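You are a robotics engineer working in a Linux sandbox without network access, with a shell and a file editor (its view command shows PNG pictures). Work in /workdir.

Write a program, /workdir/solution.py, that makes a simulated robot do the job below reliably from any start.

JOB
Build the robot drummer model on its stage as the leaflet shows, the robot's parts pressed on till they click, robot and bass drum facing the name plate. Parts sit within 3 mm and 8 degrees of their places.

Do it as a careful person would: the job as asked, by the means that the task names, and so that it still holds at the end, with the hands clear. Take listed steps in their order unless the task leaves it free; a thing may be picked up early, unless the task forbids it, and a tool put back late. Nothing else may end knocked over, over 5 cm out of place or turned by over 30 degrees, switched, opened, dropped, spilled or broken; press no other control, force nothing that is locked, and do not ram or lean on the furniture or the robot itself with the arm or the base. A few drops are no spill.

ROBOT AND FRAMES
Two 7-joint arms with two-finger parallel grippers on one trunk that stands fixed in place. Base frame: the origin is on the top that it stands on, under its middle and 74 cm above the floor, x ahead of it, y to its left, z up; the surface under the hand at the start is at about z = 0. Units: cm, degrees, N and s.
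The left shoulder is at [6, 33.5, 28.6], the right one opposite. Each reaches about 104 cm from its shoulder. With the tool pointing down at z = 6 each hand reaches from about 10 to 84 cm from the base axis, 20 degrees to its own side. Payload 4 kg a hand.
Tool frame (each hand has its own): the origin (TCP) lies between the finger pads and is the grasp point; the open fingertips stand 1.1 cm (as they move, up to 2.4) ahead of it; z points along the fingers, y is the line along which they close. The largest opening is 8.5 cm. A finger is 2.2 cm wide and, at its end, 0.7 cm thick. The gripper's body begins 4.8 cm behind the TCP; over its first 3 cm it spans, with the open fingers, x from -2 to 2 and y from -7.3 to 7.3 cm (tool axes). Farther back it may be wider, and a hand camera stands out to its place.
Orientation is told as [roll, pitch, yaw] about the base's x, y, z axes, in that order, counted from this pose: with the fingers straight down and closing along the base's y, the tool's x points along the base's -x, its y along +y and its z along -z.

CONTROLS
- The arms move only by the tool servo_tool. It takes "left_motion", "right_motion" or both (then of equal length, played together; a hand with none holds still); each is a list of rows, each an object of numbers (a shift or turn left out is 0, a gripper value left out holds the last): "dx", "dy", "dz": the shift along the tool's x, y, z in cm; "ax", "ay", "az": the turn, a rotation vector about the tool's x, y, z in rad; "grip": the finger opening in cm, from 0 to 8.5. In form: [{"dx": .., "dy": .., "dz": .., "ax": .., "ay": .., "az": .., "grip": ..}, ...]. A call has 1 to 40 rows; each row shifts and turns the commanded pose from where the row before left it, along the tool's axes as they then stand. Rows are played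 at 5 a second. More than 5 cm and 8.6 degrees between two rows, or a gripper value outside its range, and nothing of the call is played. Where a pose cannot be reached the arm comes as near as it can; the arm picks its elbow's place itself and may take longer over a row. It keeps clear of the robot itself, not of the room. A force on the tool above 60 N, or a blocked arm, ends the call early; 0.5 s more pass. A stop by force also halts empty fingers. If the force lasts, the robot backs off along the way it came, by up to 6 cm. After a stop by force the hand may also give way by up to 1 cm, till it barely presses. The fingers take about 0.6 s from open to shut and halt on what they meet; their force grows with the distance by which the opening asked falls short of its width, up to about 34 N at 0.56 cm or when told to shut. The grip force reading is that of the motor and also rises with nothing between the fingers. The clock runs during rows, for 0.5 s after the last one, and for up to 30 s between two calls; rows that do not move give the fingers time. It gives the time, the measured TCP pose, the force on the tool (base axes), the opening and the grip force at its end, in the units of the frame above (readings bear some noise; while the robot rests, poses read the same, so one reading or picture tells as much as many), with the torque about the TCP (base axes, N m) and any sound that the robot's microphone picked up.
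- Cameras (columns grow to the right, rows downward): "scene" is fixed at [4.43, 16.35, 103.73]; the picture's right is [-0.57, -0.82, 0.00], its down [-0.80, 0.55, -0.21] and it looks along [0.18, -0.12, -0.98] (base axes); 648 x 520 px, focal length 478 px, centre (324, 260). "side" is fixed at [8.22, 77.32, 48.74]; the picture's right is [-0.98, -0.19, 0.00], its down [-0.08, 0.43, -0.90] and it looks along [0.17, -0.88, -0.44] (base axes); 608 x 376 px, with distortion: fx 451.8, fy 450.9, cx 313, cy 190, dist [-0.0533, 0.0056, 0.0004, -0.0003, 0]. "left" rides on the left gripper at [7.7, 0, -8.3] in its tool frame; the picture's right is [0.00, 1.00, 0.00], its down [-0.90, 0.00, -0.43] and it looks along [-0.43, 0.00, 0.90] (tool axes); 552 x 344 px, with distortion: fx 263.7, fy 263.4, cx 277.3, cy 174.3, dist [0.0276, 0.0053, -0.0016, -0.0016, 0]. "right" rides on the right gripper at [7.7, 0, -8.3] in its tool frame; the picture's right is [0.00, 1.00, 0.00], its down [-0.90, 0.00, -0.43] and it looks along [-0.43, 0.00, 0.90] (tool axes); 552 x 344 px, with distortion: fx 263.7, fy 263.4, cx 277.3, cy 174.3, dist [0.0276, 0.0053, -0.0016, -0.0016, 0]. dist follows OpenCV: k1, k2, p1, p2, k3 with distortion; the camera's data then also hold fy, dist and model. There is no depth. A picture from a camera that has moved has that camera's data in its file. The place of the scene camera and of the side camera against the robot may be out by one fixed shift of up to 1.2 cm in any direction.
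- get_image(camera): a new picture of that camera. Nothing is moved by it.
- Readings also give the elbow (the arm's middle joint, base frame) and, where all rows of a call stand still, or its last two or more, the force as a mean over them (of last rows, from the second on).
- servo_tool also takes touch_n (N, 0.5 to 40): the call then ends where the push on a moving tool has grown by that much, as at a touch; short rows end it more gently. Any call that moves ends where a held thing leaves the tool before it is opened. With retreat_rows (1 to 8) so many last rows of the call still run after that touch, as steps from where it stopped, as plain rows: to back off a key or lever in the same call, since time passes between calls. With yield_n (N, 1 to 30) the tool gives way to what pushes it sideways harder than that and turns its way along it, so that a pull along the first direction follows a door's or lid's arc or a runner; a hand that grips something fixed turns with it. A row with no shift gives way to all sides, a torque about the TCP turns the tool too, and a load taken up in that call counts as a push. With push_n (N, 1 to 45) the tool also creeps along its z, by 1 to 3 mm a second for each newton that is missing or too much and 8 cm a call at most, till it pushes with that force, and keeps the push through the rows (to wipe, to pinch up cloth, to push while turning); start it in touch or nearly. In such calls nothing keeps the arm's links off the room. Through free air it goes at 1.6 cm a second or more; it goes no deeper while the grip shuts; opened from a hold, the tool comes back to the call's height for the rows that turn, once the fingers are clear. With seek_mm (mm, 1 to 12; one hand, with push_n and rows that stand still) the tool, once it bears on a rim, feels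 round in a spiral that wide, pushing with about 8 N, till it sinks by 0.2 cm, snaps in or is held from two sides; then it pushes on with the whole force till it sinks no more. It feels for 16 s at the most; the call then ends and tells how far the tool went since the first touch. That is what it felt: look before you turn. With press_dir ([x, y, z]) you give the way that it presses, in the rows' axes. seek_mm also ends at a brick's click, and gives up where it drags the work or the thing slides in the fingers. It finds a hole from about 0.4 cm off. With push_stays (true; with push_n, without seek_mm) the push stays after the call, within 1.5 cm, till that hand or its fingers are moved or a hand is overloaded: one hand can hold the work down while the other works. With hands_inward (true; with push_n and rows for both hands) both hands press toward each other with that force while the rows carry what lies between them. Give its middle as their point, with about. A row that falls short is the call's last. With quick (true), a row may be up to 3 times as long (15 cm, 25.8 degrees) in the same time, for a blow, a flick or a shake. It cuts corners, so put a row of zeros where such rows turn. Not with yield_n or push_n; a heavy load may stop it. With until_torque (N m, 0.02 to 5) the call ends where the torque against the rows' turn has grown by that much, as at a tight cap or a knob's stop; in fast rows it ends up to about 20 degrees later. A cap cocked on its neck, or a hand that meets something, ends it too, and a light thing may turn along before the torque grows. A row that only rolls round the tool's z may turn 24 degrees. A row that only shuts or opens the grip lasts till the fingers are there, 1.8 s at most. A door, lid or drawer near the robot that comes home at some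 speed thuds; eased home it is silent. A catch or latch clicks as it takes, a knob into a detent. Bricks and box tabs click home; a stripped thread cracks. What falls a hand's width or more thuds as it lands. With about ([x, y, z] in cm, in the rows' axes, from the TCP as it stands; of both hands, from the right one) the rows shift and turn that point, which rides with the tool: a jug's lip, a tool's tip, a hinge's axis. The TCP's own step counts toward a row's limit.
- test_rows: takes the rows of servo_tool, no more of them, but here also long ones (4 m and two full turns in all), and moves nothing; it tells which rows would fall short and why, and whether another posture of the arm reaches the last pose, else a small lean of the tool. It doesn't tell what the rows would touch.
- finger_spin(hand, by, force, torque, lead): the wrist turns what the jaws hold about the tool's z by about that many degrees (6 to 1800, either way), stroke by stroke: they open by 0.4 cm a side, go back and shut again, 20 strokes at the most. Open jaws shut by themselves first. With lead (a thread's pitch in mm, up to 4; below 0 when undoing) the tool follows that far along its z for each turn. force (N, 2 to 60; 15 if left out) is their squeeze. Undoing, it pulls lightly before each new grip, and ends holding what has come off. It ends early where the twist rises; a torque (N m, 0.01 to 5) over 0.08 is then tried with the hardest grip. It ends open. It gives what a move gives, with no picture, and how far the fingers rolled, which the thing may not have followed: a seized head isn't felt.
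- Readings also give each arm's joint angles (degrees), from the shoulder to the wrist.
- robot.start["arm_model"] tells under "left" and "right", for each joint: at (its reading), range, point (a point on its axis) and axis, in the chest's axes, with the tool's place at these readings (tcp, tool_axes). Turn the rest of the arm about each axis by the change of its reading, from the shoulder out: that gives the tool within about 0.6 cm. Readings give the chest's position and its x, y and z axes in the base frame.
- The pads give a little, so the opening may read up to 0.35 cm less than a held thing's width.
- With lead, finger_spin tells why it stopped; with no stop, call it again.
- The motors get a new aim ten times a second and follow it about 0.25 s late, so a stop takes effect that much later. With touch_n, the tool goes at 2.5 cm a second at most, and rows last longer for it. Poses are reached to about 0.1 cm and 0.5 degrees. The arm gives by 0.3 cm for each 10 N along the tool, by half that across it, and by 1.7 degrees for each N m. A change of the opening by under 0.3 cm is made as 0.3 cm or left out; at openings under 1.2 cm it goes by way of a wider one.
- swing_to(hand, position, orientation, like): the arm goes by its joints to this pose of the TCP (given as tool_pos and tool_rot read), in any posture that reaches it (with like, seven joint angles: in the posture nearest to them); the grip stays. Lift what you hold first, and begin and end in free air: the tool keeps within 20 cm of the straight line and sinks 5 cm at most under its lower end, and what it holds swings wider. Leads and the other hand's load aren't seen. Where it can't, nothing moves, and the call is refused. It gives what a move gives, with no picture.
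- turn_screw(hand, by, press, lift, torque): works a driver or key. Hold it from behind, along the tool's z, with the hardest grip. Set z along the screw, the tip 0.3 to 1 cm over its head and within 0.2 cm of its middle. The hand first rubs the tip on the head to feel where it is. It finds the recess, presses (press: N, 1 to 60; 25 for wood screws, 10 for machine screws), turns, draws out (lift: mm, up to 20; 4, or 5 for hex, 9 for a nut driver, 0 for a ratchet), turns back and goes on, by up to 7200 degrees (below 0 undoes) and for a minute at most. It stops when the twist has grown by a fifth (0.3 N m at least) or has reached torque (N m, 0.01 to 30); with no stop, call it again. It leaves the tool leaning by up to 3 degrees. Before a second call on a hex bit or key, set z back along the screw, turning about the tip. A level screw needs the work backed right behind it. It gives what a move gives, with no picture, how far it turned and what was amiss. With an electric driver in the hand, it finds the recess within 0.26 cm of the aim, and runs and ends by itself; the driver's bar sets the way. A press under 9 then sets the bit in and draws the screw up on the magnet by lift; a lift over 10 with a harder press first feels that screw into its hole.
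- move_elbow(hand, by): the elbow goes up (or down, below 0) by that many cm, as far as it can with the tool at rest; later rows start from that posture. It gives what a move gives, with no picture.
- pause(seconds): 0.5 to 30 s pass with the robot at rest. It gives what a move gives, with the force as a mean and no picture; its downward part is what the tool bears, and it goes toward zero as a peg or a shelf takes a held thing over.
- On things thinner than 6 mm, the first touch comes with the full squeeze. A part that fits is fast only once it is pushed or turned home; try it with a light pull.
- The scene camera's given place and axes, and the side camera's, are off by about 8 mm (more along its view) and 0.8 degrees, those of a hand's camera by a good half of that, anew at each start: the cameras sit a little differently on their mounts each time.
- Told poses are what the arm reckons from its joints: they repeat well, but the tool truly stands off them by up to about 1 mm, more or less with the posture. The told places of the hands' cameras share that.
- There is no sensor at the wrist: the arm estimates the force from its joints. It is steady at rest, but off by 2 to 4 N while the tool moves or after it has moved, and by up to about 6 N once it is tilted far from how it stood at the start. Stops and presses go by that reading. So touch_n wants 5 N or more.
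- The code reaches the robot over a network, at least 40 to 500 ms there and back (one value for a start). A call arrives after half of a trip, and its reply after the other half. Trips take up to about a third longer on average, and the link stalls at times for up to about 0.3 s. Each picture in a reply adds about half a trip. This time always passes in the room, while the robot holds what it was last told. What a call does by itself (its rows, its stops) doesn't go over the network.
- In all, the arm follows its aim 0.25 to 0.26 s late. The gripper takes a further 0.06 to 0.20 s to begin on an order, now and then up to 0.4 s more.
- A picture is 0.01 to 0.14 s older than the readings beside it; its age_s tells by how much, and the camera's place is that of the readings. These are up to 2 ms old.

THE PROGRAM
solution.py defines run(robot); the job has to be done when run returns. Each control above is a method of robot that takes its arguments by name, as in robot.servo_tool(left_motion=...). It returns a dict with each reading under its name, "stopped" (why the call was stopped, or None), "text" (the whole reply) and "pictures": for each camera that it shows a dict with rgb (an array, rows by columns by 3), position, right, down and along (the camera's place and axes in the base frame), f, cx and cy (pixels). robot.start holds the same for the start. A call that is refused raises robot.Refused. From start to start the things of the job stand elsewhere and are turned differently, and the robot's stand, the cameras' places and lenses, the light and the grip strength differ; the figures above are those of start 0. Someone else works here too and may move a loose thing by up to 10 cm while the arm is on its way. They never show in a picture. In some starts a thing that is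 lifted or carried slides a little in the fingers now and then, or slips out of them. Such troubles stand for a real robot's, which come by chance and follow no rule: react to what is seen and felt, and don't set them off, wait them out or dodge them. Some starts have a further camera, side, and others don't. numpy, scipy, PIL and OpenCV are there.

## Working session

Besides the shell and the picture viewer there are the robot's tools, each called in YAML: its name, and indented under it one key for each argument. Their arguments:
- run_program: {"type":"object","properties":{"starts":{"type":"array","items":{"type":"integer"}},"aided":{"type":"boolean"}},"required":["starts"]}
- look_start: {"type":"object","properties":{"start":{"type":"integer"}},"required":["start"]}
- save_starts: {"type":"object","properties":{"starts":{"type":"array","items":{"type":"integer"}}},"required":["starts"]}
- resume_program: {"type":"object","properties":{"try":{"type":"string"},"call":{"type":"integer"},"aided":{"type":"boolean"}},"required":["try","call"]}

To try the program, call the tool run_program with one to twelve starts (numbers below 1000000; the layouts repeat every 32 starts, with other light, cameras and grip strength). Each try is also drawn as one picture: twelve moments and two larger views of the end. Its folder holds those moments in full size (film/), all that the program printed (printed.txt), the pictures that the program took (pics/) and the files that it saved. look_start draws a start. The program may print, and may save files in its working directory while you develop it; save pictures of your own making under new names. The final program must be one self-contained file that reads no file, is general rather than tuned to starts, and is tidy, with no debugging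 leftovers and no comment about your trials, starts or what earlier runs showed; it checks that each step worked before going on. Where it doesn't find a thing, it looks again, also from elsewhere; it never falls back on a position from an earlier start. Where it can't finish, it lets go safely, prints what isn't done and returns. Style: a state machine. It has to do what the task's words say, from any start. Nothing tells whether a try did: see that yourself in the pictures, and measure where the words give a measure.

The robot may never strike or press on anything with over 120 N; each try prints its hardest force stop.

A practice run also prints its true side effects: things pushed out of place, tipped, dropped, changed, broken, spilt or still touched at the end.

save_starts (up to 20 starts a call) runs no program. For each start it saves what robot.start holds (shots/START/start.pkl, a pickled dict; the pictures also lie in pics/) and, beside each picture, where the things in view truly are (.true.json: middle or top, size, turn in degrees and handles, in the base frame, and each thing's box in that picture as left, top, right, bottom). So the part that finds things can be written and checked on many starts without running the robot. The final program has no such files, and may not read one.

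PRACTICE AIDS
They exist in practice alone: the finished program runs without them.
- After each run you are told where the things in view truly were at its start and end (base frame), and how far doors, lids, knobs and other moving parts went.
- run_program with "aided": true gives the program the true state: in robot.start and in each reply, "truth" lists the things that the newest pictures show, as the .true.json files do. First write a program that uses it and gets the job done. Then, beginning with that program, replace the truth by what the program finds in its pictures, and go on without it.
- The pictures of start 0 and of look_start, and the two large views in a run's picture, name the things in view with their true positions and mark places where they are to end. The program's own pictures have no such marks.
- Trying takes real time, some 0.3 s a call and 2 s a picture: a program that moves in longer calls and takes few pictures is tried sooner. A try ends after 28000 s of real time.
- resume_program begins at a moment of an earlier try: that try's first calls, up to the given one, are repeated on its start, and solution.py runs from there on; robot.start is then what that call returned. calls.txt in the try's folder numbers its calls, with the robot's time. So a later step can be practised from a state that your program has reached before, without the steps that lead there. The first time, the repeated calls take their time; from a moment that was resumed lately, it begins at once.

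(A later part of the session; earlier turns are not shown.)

run_program:
  starts: [2041,2042,2043,2044,2045,2046,2047]

```text
start 2041: the program ran to its end; ended at 1420 s after 574 calls; force stops 0; side effects: none; picture: runs/041_start2041/film.png
truly, at the start (base frame, cm): model stage middle [37.3, 2.5, 2.2], turned -90.0 degrees; model bass drum middle [42.8, 22.5, 5.3], turned -90.0 degrees; small model tom middle [21.0, 15.0, 2.3], turned 56.0 degrees; large model tom middle [24.8, 35.5, 2.7], turned -90.0 degrees; model floor tom middle [43.3, 35.0, 3.5], turned -90.0 degrees; model snare drum middle [15.8, 25.4, 1.9], turned 79.0 degrees; model cymbal stand middle [33.3, 19.5, 6.3], turned -90.0 degrees; large model cymbal middle [10.1, 14.1, 0.8], turned -113.0 degrees; model cymbal stand middle [53.8, -1.3, 4.7], turned -168.0 degrees; small model cymbal middle [19.2, -7.9, 1.7], turned 120.0 degrees; seated robot legs middle [43.3, -30.5, 3.7], turned -90.0 degrees; robot torso middle [43.8, -22.0, 3.6], turned -90.0 degrees; robot arm middle [23.9, -20.6, 1.5], turned 94.0 degrees; robot arm middle [15.9, -20.8, 0.6], turned -52.0 degrees; robot head middle [28.3, -31.5, 2.2], turned -90.0 degrees; drummer leaflet middle [63.2, 2.5, 13.3], turned -90.0 degrees
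truly, at the end (base frame, cm): model stage middle [37.4, 2.5, 2.2], turned -90.0 degrees; model bass drum middle [32.2, 2.5, 6.9], turned -90.0 degrees; small model tom middle [32.2, 0.0, 11.7], turned 15.0 degrees; large model tom middle [32.2, 5.1, 12.1], turned -90.0 degrees; model floor tom middle [40.2, 9.1, 5.1], turned -70.0 degrees; model snare drum middle [40.2, -4.1, 5.0], turned 48.0 degrees; model cymbal stand middle [32.2, 12.3, 7.9], turned -129.0 degrees; large model cymbal middle [32.3, 12.3, 13.1], turned -13.0 degrees; model cymbal stand middle [32.2, -7.3, 7.9], turned -12.0 degrees; small model cymbal middle [32.3, -7.3, 13.1], turned 80.0 degrees; seated robot legs middle [41.8, 2.5, 5.3], turned -90.0 degrees; robot torso middle [43.2, 2.5, 9.8], turned -90.0 degrees; robot arm middle [40.6, 5.8, 11.0], turned -91.0 degrees; robot arm middle [40.6, -0.6, 11.0], turned -91.0 degrees; robot head middle [43.2, 2.5, 12.8], turned -90.0 degrees; cooler swing button middle [42.7, -61.9, 2.0], slid to -0.0 (shut 0.0, open 0.1)
truly, parts that move: cooler swing button slides from 0 (shut) to 1 (open) mm: -0 at the start, -0 to -0 on the way, -0 at the end
The drummer is built.

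start 2042: the program ran to its end; ended at 1120 s after 515 calls; force stops 0; side effects: none; picture: runs/041_start2042/film.png
truly, at the start (base frame, cm): model stage middle [37.3, 2.5, 2.2], turned -90.0 degrees; model bass drum middle [42.8, 22.5, 5.3], turned -90.0 degrees; small model tom middle [21.8, 14.0, 2.3], turned -7.0 degrees; large model tom middle [18.9, 37.5, 2.7], turned -102.0 degrees; model floor tom middle [43.3, 35.0, 3.5], turned -90.0 degrees; model snare drum middle [11.6, 9.4, 2.5], turned -12.0 degrees; model cymbal stand middle [48.1, 17.9, 6.3], turned 0.0 degrees; large model cymbal middle [4.3, 18.5, 0.8], turned -30.0 degrees; model cymbal stand middle [45.3, -14.5, 6.3], turned -90.0 degrees; small model cymbal middle [18.2, -0.2, 1.5], turned -92.0 degrees; seated robot legs middle [43.3, -30.5, 3.7], turned -90.0 degrees; robot torso middle [43.8, -22.0, 3.6], turned -90.0 degrees; robot arm middle [28.2, -16.5, 2.4], turned -90.0 degrees; robot arm middle [21.4, -21.7, 1.5], turned -72.0 degrees; robot head middle [29.8, -38.4, 1.7], turned 145.0 degrees; drummer leaflet middle [62.9, -2.5, 13.3], turned -87.0 degrees
truly, at the end (base frame, cm): model stage middle [37.4, 2.5, 2.2], turned -90.0 degrees; model bass drum middle [32.2, 2.5, 6.9], turned -87.0 degrees; small model tom middle [32.3, -0.1, 11.7], turned -46.0 degrees; large model tom middle [32.1, 5.1, 12.1], turned -80.0 degrees; model floor tom middle [40.2, 9.1, 5.1], turned -89.0 degrees; model snare drum middle [40.2, -4.0, 5.0], turned -172.0 degrees; model cymbal stand middle [32.2, 12.3, 7.9], turned 0.0 degrees; large model cymbal middle [32.2, 12.4, 13.1], turned -71.0 degrees; model cymbal stand middle [32.2, -7.3, 7.9], turned -90.0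 degrees; small model cymbal middle [32.2, -7.2, 13.1], turned -152.0 degrees; seated robot legs middle [41.7, 2.5, 5.3], turned -90.0 degrees; robot torso middle [43.2, 2.5, 9.8], turned -90.0 degrees; robot arm middle [40.6, 5.7, 11.0], turned -90.0 degrees; robot arm middle [40.6, -0.7, 11.0], turned -90.0 degrees; robot head middle [43.2, 2.5, 12.8], turned -91.0 degrees; cooler swing button middle [42.7, -61.9, 2.0], slid to -0.0 (shut 0.0, open 0.1)
truly, parts that move: cooler swing button slides from 0 (shut) to 1 (open) mm: -0 at the start, -0 to -0 on the way, -0 at the end; cooler cool button slides from 0 (shut) to 1 (open) mm: -0 at the start, -0 to -0 on the way, -0 at the end; cooler power button slides from 0 (shut) to 1 (open) mm: -0 at the start, -0 to -0 on the way, -0 at the end
The drummer is built.

start 2043: the program ran to its end; ended at 1204 s after 551 calls; force stops 0; side effects: none; picture: runs/041_start2043/film.png
truly, at the start (base frame, cm): model stage middle [37.3, -2.5, 2.2], turned -90.0 degrees; model bass drum middle [42.8, 17.5, 5.3], turned -90.0 degrees; small model tom middle [12.1, 4.7, 1.4], turned 96.0 degrees; large model tom middle [14.8, 36.6, 1.8], turned -147.0 degrees; model floor tom middle [43.3, 30.0, 3.5], turned -90.0 degrees; model snare drum middle [33.3, 23.5, 3.4], turned -90.0 degrees; model cymbal stand middle [33.3, 14.5, 6.3], turned -90.0 degrees; large model cymbal middle [16.7, 12.8, 1.3], turned 45.0 degrees; model cymbal stand middle [54.4, -8.2, 5.0], turned 99.0 degrees; small model cymbal middle [21.6, -5.9, 1.7], turned -178.0 degrees; seated robot legs middle [43.3, -35.5, 3.7], turned -90.0 degrees; robot torso middle [43.8, -27.0, 3.6], turned -90.0 degrees; robot arm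 middle [28.2, -21.5, 2.4], turned -90.0 degrees; robot arm middle [23.9, -27.5, 1.5], turned -129.0 degrees; robot head middle [25.0, -43.3, 1.7], turned -50.0 degrees; green project board middle [34.3, -2.5, 0.5], turned -90.0 degrees
truly, at the end (base frame, cm): model stage middle [37.4, -2.5, 2.2], turned -90.0 degrees; model bass drum middle [32.2, -2.5, 6.9], turned -90.0 degrees; small model tom middle [32.2, -5.1, 11.7], turned 57.0 degrees; large model tom middle [32.2, 0.1, 12.1], turned -86.0 degrees; model floor tom middle [40.2, 4.1, 5.1], turned 90.0 degrees; model snare drum middle [40.2, -9.1, 5.0], turned 150.0 degrees; model cymbal stand middle [32.2, 7.3, 7.9], turned -31.0 degrees; large model cymbal middle [32.2, 7.4, 13.1], turned 3.0 degrees; model cymbal stand middle [32.2, -12.3, 7.9], turned -75.0 degrees; small model cymbal middle [32.3, -12.3, 13.1], turned 161.0 degrees; seated robot legs middle [41.8, -2.5, 5.3], turned -90.0 degrees; robot torso middle [43.2, -2.5, 9.8], turned -90.0 degrees; robot arm middle [40.6, 0.7, 11.0], turned -90.0 degrees; robot arm middle [40.6, -5.7, 11.0], turned -90.0 degrees; robot head middle [43.2, -2.5, 12.8], turned -90.0 degrees; teal band t-shirt middle [37.8, 56.9, 3.6], its own corners (two of the hem, then the upper outer ends) [[37.3, 64.8, 0.5], [38.1, 57.6, 0.5], [27.9, 52.0, 0.5], [45.4, 62.4, 0.5]], the middle of its top edge [35.4, 48.5, 0.9], 21% lying open
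truly, parts that move: cooler swing button slides from 0 (shut) to 1 (open) mm: -0 at the start, -0 to -0 on the way, -0 at the end
PICK, right arm: it is not where it was
The drummer is built.

start 2044: the program ran to its end; ended at 1264 s after 604 calls; force stops 0; side effects: none; picture: runs/041_start2044/film.png
truly, at the start (base frame, cm): model stage middle [37.3, -2.5, 2.2], turned -90.0 degrees; model bass drum middle [42.8, 17.5, 5.3], turned -90.0 degrees; small model tom middle [22.1, 15.2, 2.3], turned -139.0 degrees; large model tom middle [24.8, 30.5, 2.7], turned -90.0 degrees; model floor tom middle [43.3, 30.0, 3.5], turned -90.0 degrees; model snare drum middle [16.5, 2.7, 1.9], turned 85.0 degrees; model cymbal stand middle [33.3, 14.5, 6.3], turned -90.0 degrees; large model cymbal middle [12.7, 11.3, 0.8], turned -18.0 degrees; model cymbal stand middle [54.3, -22.4, 4.8], turned -29.0 degrees; small model cymbal middle [13.0, -4.7, 0.8], turned -168.0 degrees; seated robot legs middle [43.3, -35.5, 3.7], turned -90.0 degrees; robot torso middle [43.8, -27.0, 3.6], turned -90.0 degrees; robot arm middle [28.2, -21.5, 2.4], turned -90.0 degrees; robot arm middle [18.3, -27.1, 1.4], turned -167.0 degrees; robot head middle [25.0, -43.5, 1.3], turned 178.0 degrees; green project board middle [34.3, -2.5, 0.5], turned -90.0 degrees
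truly, at the end (base frame, cm): model stage middle [37.4, -2.5, 2.2], turned -90.0 degrees; model bass drum middle [32.2, -2.5, 6.9], turned -90.0 degrees; small model tom middle [32.2, -5.1, 11.7], turned -19.0 degrees; large model tom middle [32.2, 0.1, 12.1], turned -44.0 degrees; model floor tom middle [40.2, 4.1, 5.1], turned 50.0 degrees; model snare drum middle [40.2, -9.1, 5.0], turned -134.0 degrees; model cymbal stand middle [32.2, 7.3, 7.9], turned -30.0 degrees; large model cymbal middle [32.2, 7.3, 13.1], turned 42.0 degrees; model cymbal stand middle [32.2, -12.3, 7.9], turned 159.0 degrees; small model cymbal middle [32.2, -12.3, 13.1], turned 172.0 degrees; seated robot legs middle [41.7, -2.5, 5.3], turned -90.0 degrees; robot torso middle [43.2, -2.5, 9.8], turned -89.0 degrees; robot arm middle [40.5, 0.7, 11.0], turned -89.0 degrees; robot arm middle [40.6, -5.7, 11.0], turned -89.0 degrees; robot head middle [43.2, -2.5, 12.8], turned -90.0 degrees; teal band t-shirt middle [37.8, 56.9, 3.6], its own corners (two of the hem, then the upper outer ends) [[37.3, 64.8, 0.5], [38.1, 57.6, 0.5], [27.9, 52.0, 0.5], [45.4, 62.4, 0.5]], the middle of its top edge [35.4, 48.5, 0.9], 21% lying open
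truly, parts that move: cooler swing button slides from 0 (shut) to 1 (open) mm: -0 at the start, -0 to -0 on the way, -0 at the end; cooler cool button slides from 0 (shut) to 1 (open) mm: -0 at the start, -0 to -0 on the way, -0 at the end
LINE_UP, snare drum: it has slipped from the fingers
The drummer is built.

start 2045: the program ran to its end; ended at 1268 s after 616 calls; force stops 0; side effects: none; picture: runs/041_start2045/film.png
truly, at the start (base frame, cm): model stage middle [37.3, -2.5, 2.2], turned -90.0 degrees; model bass drum middle [42.8, 17.5, 5.3], turned -90.0 degrees; small model tom middle [23.3, 13.6, 2.3], turned -50.0 degrees; large model tom middle [14.6, 34.2, 2.0], turned 90.0 degrees; model floor tom middle [43.3, 30.0, 3.5], turned -90.0 degrees; model snare drum middle [10.9, 16.7, 2.5], turned 104.0 degrees; model cymbal stand middle [33.3, 14.5, 6.3], turned -90.0 degrees; large model cymbal middle [12.5, 2.4, 0.8], turned -162.0 degrees; model cymbal stand middle [45.3, -19.5, 6.3], turned -90.0 degrees; small model cymbal middle [14.6, -10.1, 0.8], turned 143.0 degrees; seated robot legs middle [43.3, -35.5, 3.7], turned -90.0 degrees; robot torso middle [43.8, -27.0, 3.6], turned -90.0 degrees; robot arm middle [28.2, -21.5, 2.4], turned -90.0 degrees; robot arm middle [20.3, -29.8, 1.5], turned -98.0 degrees; robot head middle [29.5, -43.4, 1.7], turned 111.0 degrees; drummer leaflet middle [61.0, -4.0, 13.3], turned -90.0 degrees
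truly, at the end (base frame, cm): model stage middle [37.4, -2.5, 2.2], turned -90.0 degrees; model bass drum middle [32.2, -2.5, 6.9], turned -89.0 degrees; small model tom middle [32.3, -5.1, 11.7], turned 50.0 degrees; large model tom middle [32.1, 0.1, 12.1], turned 168.0 degrees; model floor tom middle [40.2, 4.1, 5.1], turned -9.0 degrees; model snare drum middle [40.2, -9.1, 5.0], turned -24.0 degrees; model cymbal stand middle [32.2, 7.3, 7.9], turned -30.0 degrees; large model cymbal middle [32.2, 7.3, 13.1], turned -142.0 degrees; model cymbal stand middle [32.2, -12.2, 7.9], turned -90.0 degrees; small model cymbal middle [32.1, -12.2, 13.1], turned 122.0 degrees; seated robot legs middle [41.7, -2.5, 5.3], turned -91.0 degrees; robot torso middle [43.2, -2.5, 9.8], turned -90.0 degrees; robot arm middle [40.6, 0.7, 11.0], turned -90.0 degrees; robot arm middle [40.6, -5.7, 11.0], turned -90.0 degrees; robot head middle [43.2, -2.5, 12.8], turned -91.0 degrees; teal band t-shirt middle [37.8, 56.9, 3.6], its own corners (two of the hem, then the upper outer ends) [[37.3, 64.8, 0.5], [38.1, 57.6, 0.5], [27.9, 52.0, 0.5], [45.4, 62.4, 0.5]], the middle of its top edge [35.4, 48.5, 0.9], 21% lying open
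truly, parts that move: cooler swing button slides from 0 (shut) to 1 (open) mm: -0 at the start, -0 to -0 on the way, -0 at the end
PASS_ON, left arm: the left arm was stopped: stopped in row 9 (left hand): the held thing left the tool; the commanded pose is now the measured one
LINE_UP, large tom: it has shifted in the fingers
SEAT, small tom: it does not go onto its peg
The drummer is built.

start 2046: the program ran to its end; ended at 1071 s after 492 calls; force stops 0; side effects: none; picture: runs/041_start2046/film.png
truly, at the start (base frame, cm): model stage middle [37.3, -2.5, 2.2], turned -90.0 degrees; model bass drum middle [42.8, 17.5, 5.3], turned -90.0 degrees; small model tom middle [11.1, 2.9, 1.4], turned 27.0 degrees; large model tom middle [21.7, 35.4, 2.7], turned -142.0 degrees; model floor tom middle [43.3, 30.0, 3.5], turned -90.0 degrees; model snare drum middle [23.0, 13.6, 3.4], turned -67.0 degrees; model cymbal stand middle [33.3, 14.5, 6.3], turned -90.0 degrees; large model cymbal middle [6.9, 14.3, 0.8], turned 11.0 degrees; model cymbal stand middle [54.1, -8.4, 4.8], turned -6.0 degrees; small model cymbal middle [23.1, -8.1, 1.7], turned 30.0 degrees; seated robot legs middle [43.3, -35.5, 3.7], turned -90.0 degrees; robot torso middle [43.8, -27.0, 3.6], turned -90.0 degrees; robot arm middle [28.2, -21.5, 2.4], turned -90.0 degrees; robot arm middle [28.2, -29.0, 2.4], turned -90.0 degrees; robot head middle [14.8, -28.0, 1.3], turned -117.0 degrees; drummer leaflet middle [63.3, -0.6, 13.3], turned -89.0 degrees
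truly, at the end (base frame, cm): model stage middle [37.4, -2.5, 2.2], turned -90.0 degrees; model bass drum middle [32.2, -2.5, 6.9], turned -90.0 degrees; small model tom middle [32.2, -5.1, 11.7], turned -34.0 degrees; large model tom middle [32.2, 0.1, 12.1], turned -102.0 degrees; model floor tom middle [40.2, 4.1, 5.1], turned 49.0 degrees; model snare drum middle [40.2, -9.1, 5.0], turned 32.0 degrees; model cymbal stand middle [32.2, 7.3, 7.9], turned -30.0 degrees; large model cymbal middle [32.2, 7.3, 13.1], turned -48.0 degrees; model cymbal stand middle [32.2, -12.3, 7.9], turned 157.0 degrees; small model cymbal middle [32.3, -12.3, 13.1], turned -31.0 degrees; seated robot legs middle [41.8, -2.5, 5.3], turned -90.0 degrees; robot torso middle [43.2, -2.5, 9.8], turned -90.0 degrees; robot arm middle [40.6, 0.7, 11.0], turned -90.0 degrees; robot arm middle [40.6, -5.7, 11.0], turned -90.0 degrees; robot head middle [43.2, -2.5, 12.8], turned -90.0 degrees; teal band t-shirt middle [37.8, 56.9, 3.6], its own corners (two of the hem, then the upper outer ends) [[37.3, 64.8, 0.5], [38.1, 57.6, 0.5], [27.9, 52.0, 0.5], [45.4, 62.4, 0.5]], the middle of its top edge [35.4, 48.5, 0.9], 21% lying open
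The drummer is built.

start 2047: the program ran to its end; ended at 1198 s after 570 calls; force stops 0; side effects: none; picture: runs/041_start2047/film.png
truly, at the start (base frame, cm): model stage middle [37.3, -2.5, 2.2], turned -90.0 degrees; model bass drum middle [42.8, 17.5, 5.3], turned -90.0 degrees; small model tom middle [12.5, 19.5, 1.4], turned -116.0 degrees; large model tom middle [22.2, 30.9, 2.7], turned -177.0 degrees; model floor tom middle [43.3, 30.0, 3.5], turned -90.0 degrees; model snare drum middle [12.6, 9.5, 2.5], turned -163.0 degrees; model cymbal stand middle [33.3, 14.5, 6.3], turned -90.0 degrees; large model cymbal middle [22.9, 6.0, 1.7], turned -90.0 degrees; model cymbal stand middle [35.7, -18.2, 6.3], turned -176.0 degrees; small model cymbal middle [20.1, -16.4, 1.7], turned -179.0 degrees; seated robot legs middle [43.3, -35.5, 3.7], turned -90.0 degrees; robot torso middle [43.8, -27.0, 3.6], turned -90.0 degrees; robot arm middle [28.2, -21.5, 2.4], turned -90.0 degrees; robot arm middle [24.0, -40.8, 1.5], turned -104.0 degrees; robot head middle [20.1, -25.7, 2.2], turned -89.0 degrees; drummer leaflet middle [62.9, 0.7, 13.3], turned -93.0 degrees
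truly, at the end (base frame, cm): model stage middle [37.4, -2.5, 2.2], turned -90.0 degrees; model bass drum middle [32.2, -2.5, 6.9], turned -90.0 degrees; small model tom middle [32.2, -5.1, 11.7], turned 28.0 degrees; large model tom middle [32.2, 0.1, 12.1], turned -138.0 degrees; model floor tom middle [40.2, 4.1, 5.1], turned 50.0 degrees; model snare drum middle [40.2, -9.1, 5.0], turned 76.0 degrees; model cymbal stand middle [32.2, 7.3, 7.9], turned -30.0 degrees; large model cymbal middle [32.3, 7.3, 13.1], turned -31.0 degrees; model cymbal stand middle [32.2, -12.3, 7.9], turned -156.0 degrees; small model cymbal middle [32.2, -12.3, 13.1], turned 142.0 degrees; seated robot legs middle [41.7, -2.5, 5.3], turned -90.0 degrees; robot torso middle [43.2, -2.5, 9.8], turned -90.0 degrees; robot arm middle [40.6, 0.7, 11.0], turned -90.0 degrees; robot arm middle [40.6, -5.7, 11.0], turned -90.0 degrees; robot head middle [43.2, -2.5, 12.8], turned -89.0 degrees; teal band t-shirt middle [37.7, 56.9, 3.6], its own corners (two of the hem, then the upper outer ends) [[37.3, 64.8, 0.5], [38.1, 57.6, 0.5], [27.9, 52.0, 0.5], [45.4, 62.4, 0.5]], the middle of its top edge [35.4, 48.5, 0.9], 21% lying open
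truly, parts that move: cooler swing button slides from 0 (shut) to 1 (open) mm: -0 at the start, -0 to -0 on the way, -0 at the end
The drummer is built.
```

```bash
cd /workdir && cmp solution.py runs/037_start2016/solution.py && cmp solution.py runs/041_start2047/solution.py && echo "same file"; python3 dev/lint.py | grep -v "unused local"; grep -nE "open\(|pickle|truth|imwrite|Recorder" solution.py; echo "--- setbacks"; grep -hv "is built" runs/03[789]_*/printed.txt runs/04[01]_*/printed.txt | sed -E 's/^[^:]*: //; s/.*left the tool.*/held thing left the tool/; s/the (left|right) arm fell/an arm fell/' | sort | uniq -c; echo "--- tries with slips"; grep -lE "left the tool|slipped" runs/03[789]_*/printed.txt runs/04[01]_*/printed.txt; echo "--- built"; grep -l "is built" runs/03[789]_*/printed.txt runs/04[01]_*/printed.txt | wc -l; head -5 runs/041_start2044/calls.txt; grep -il thud runs/03[789]_*/calls.txt runs/04[01]_*/calls.txt
```

```text
same file
unused globals []
long []
--- setbacks
      2 an arm fell short of its path
      6 held thing left the tool
      2 it does not go onto its peg
      1 it does not hold still over its peg
      1 it has shifted in the fingers
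      1 it has slipped from the fingers
     10 it is not where it was
      1 the fingers did not close on it
      1 the other hand does not see it
--- tries with slips
runs/038_start2026/printed.txt
runs/038_start2027/printed.txt
runs/039_start2029/printed.txt
runs/040_start2040/printed.txt
runs/041_start2044/printed.txt
runs/041_start2045/printed.txt
--- built
32
1 1.6 s servo_tool
2 3.1 s servo_tool
3 4.8 s move_elbow
4 7.5 s swing_to
5 9.0 s swing_to
```

View /workdir/runs/041_start2045/film.png

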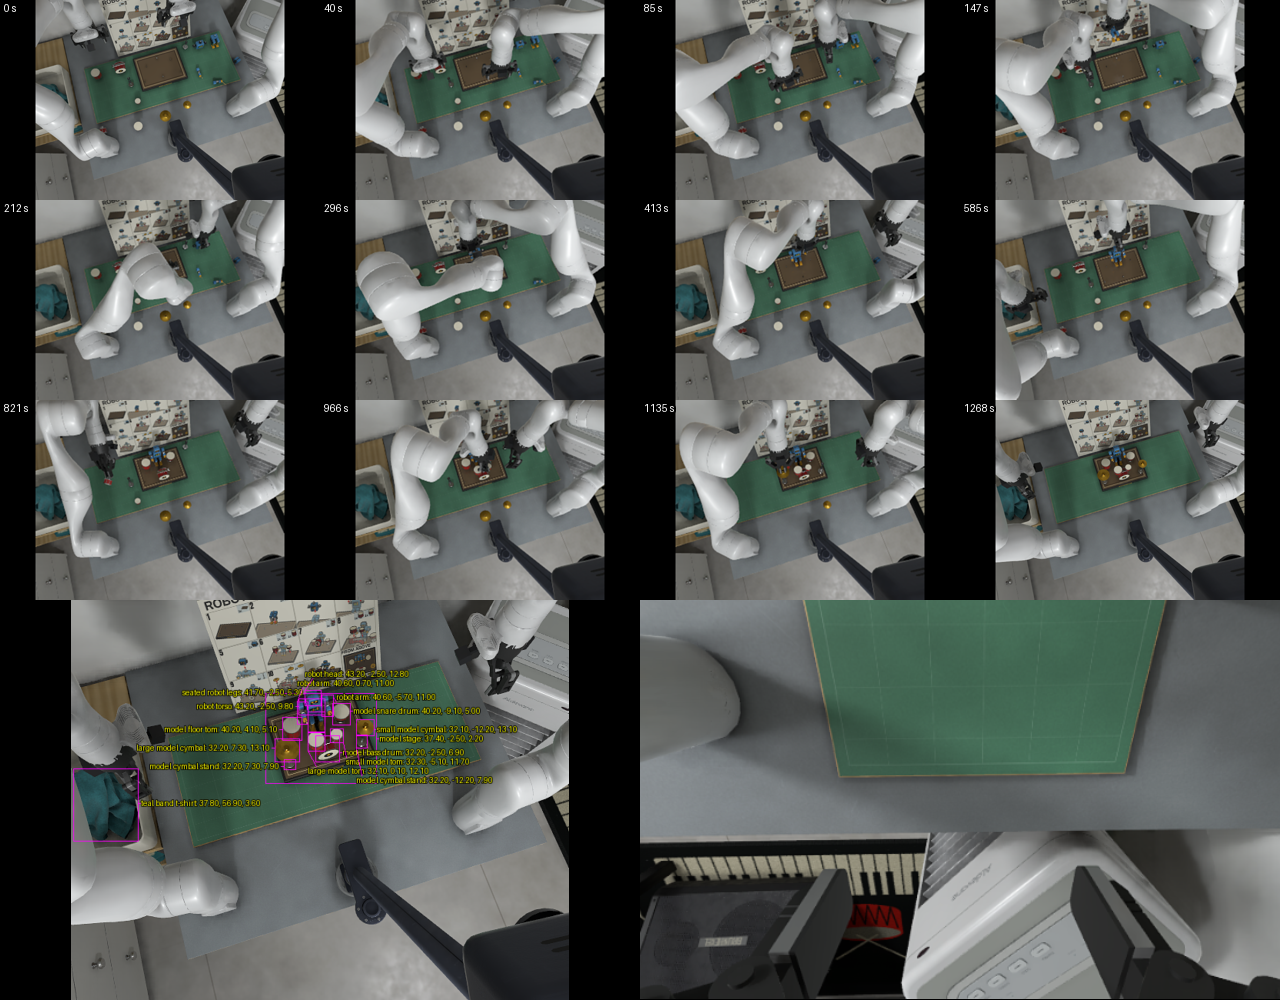

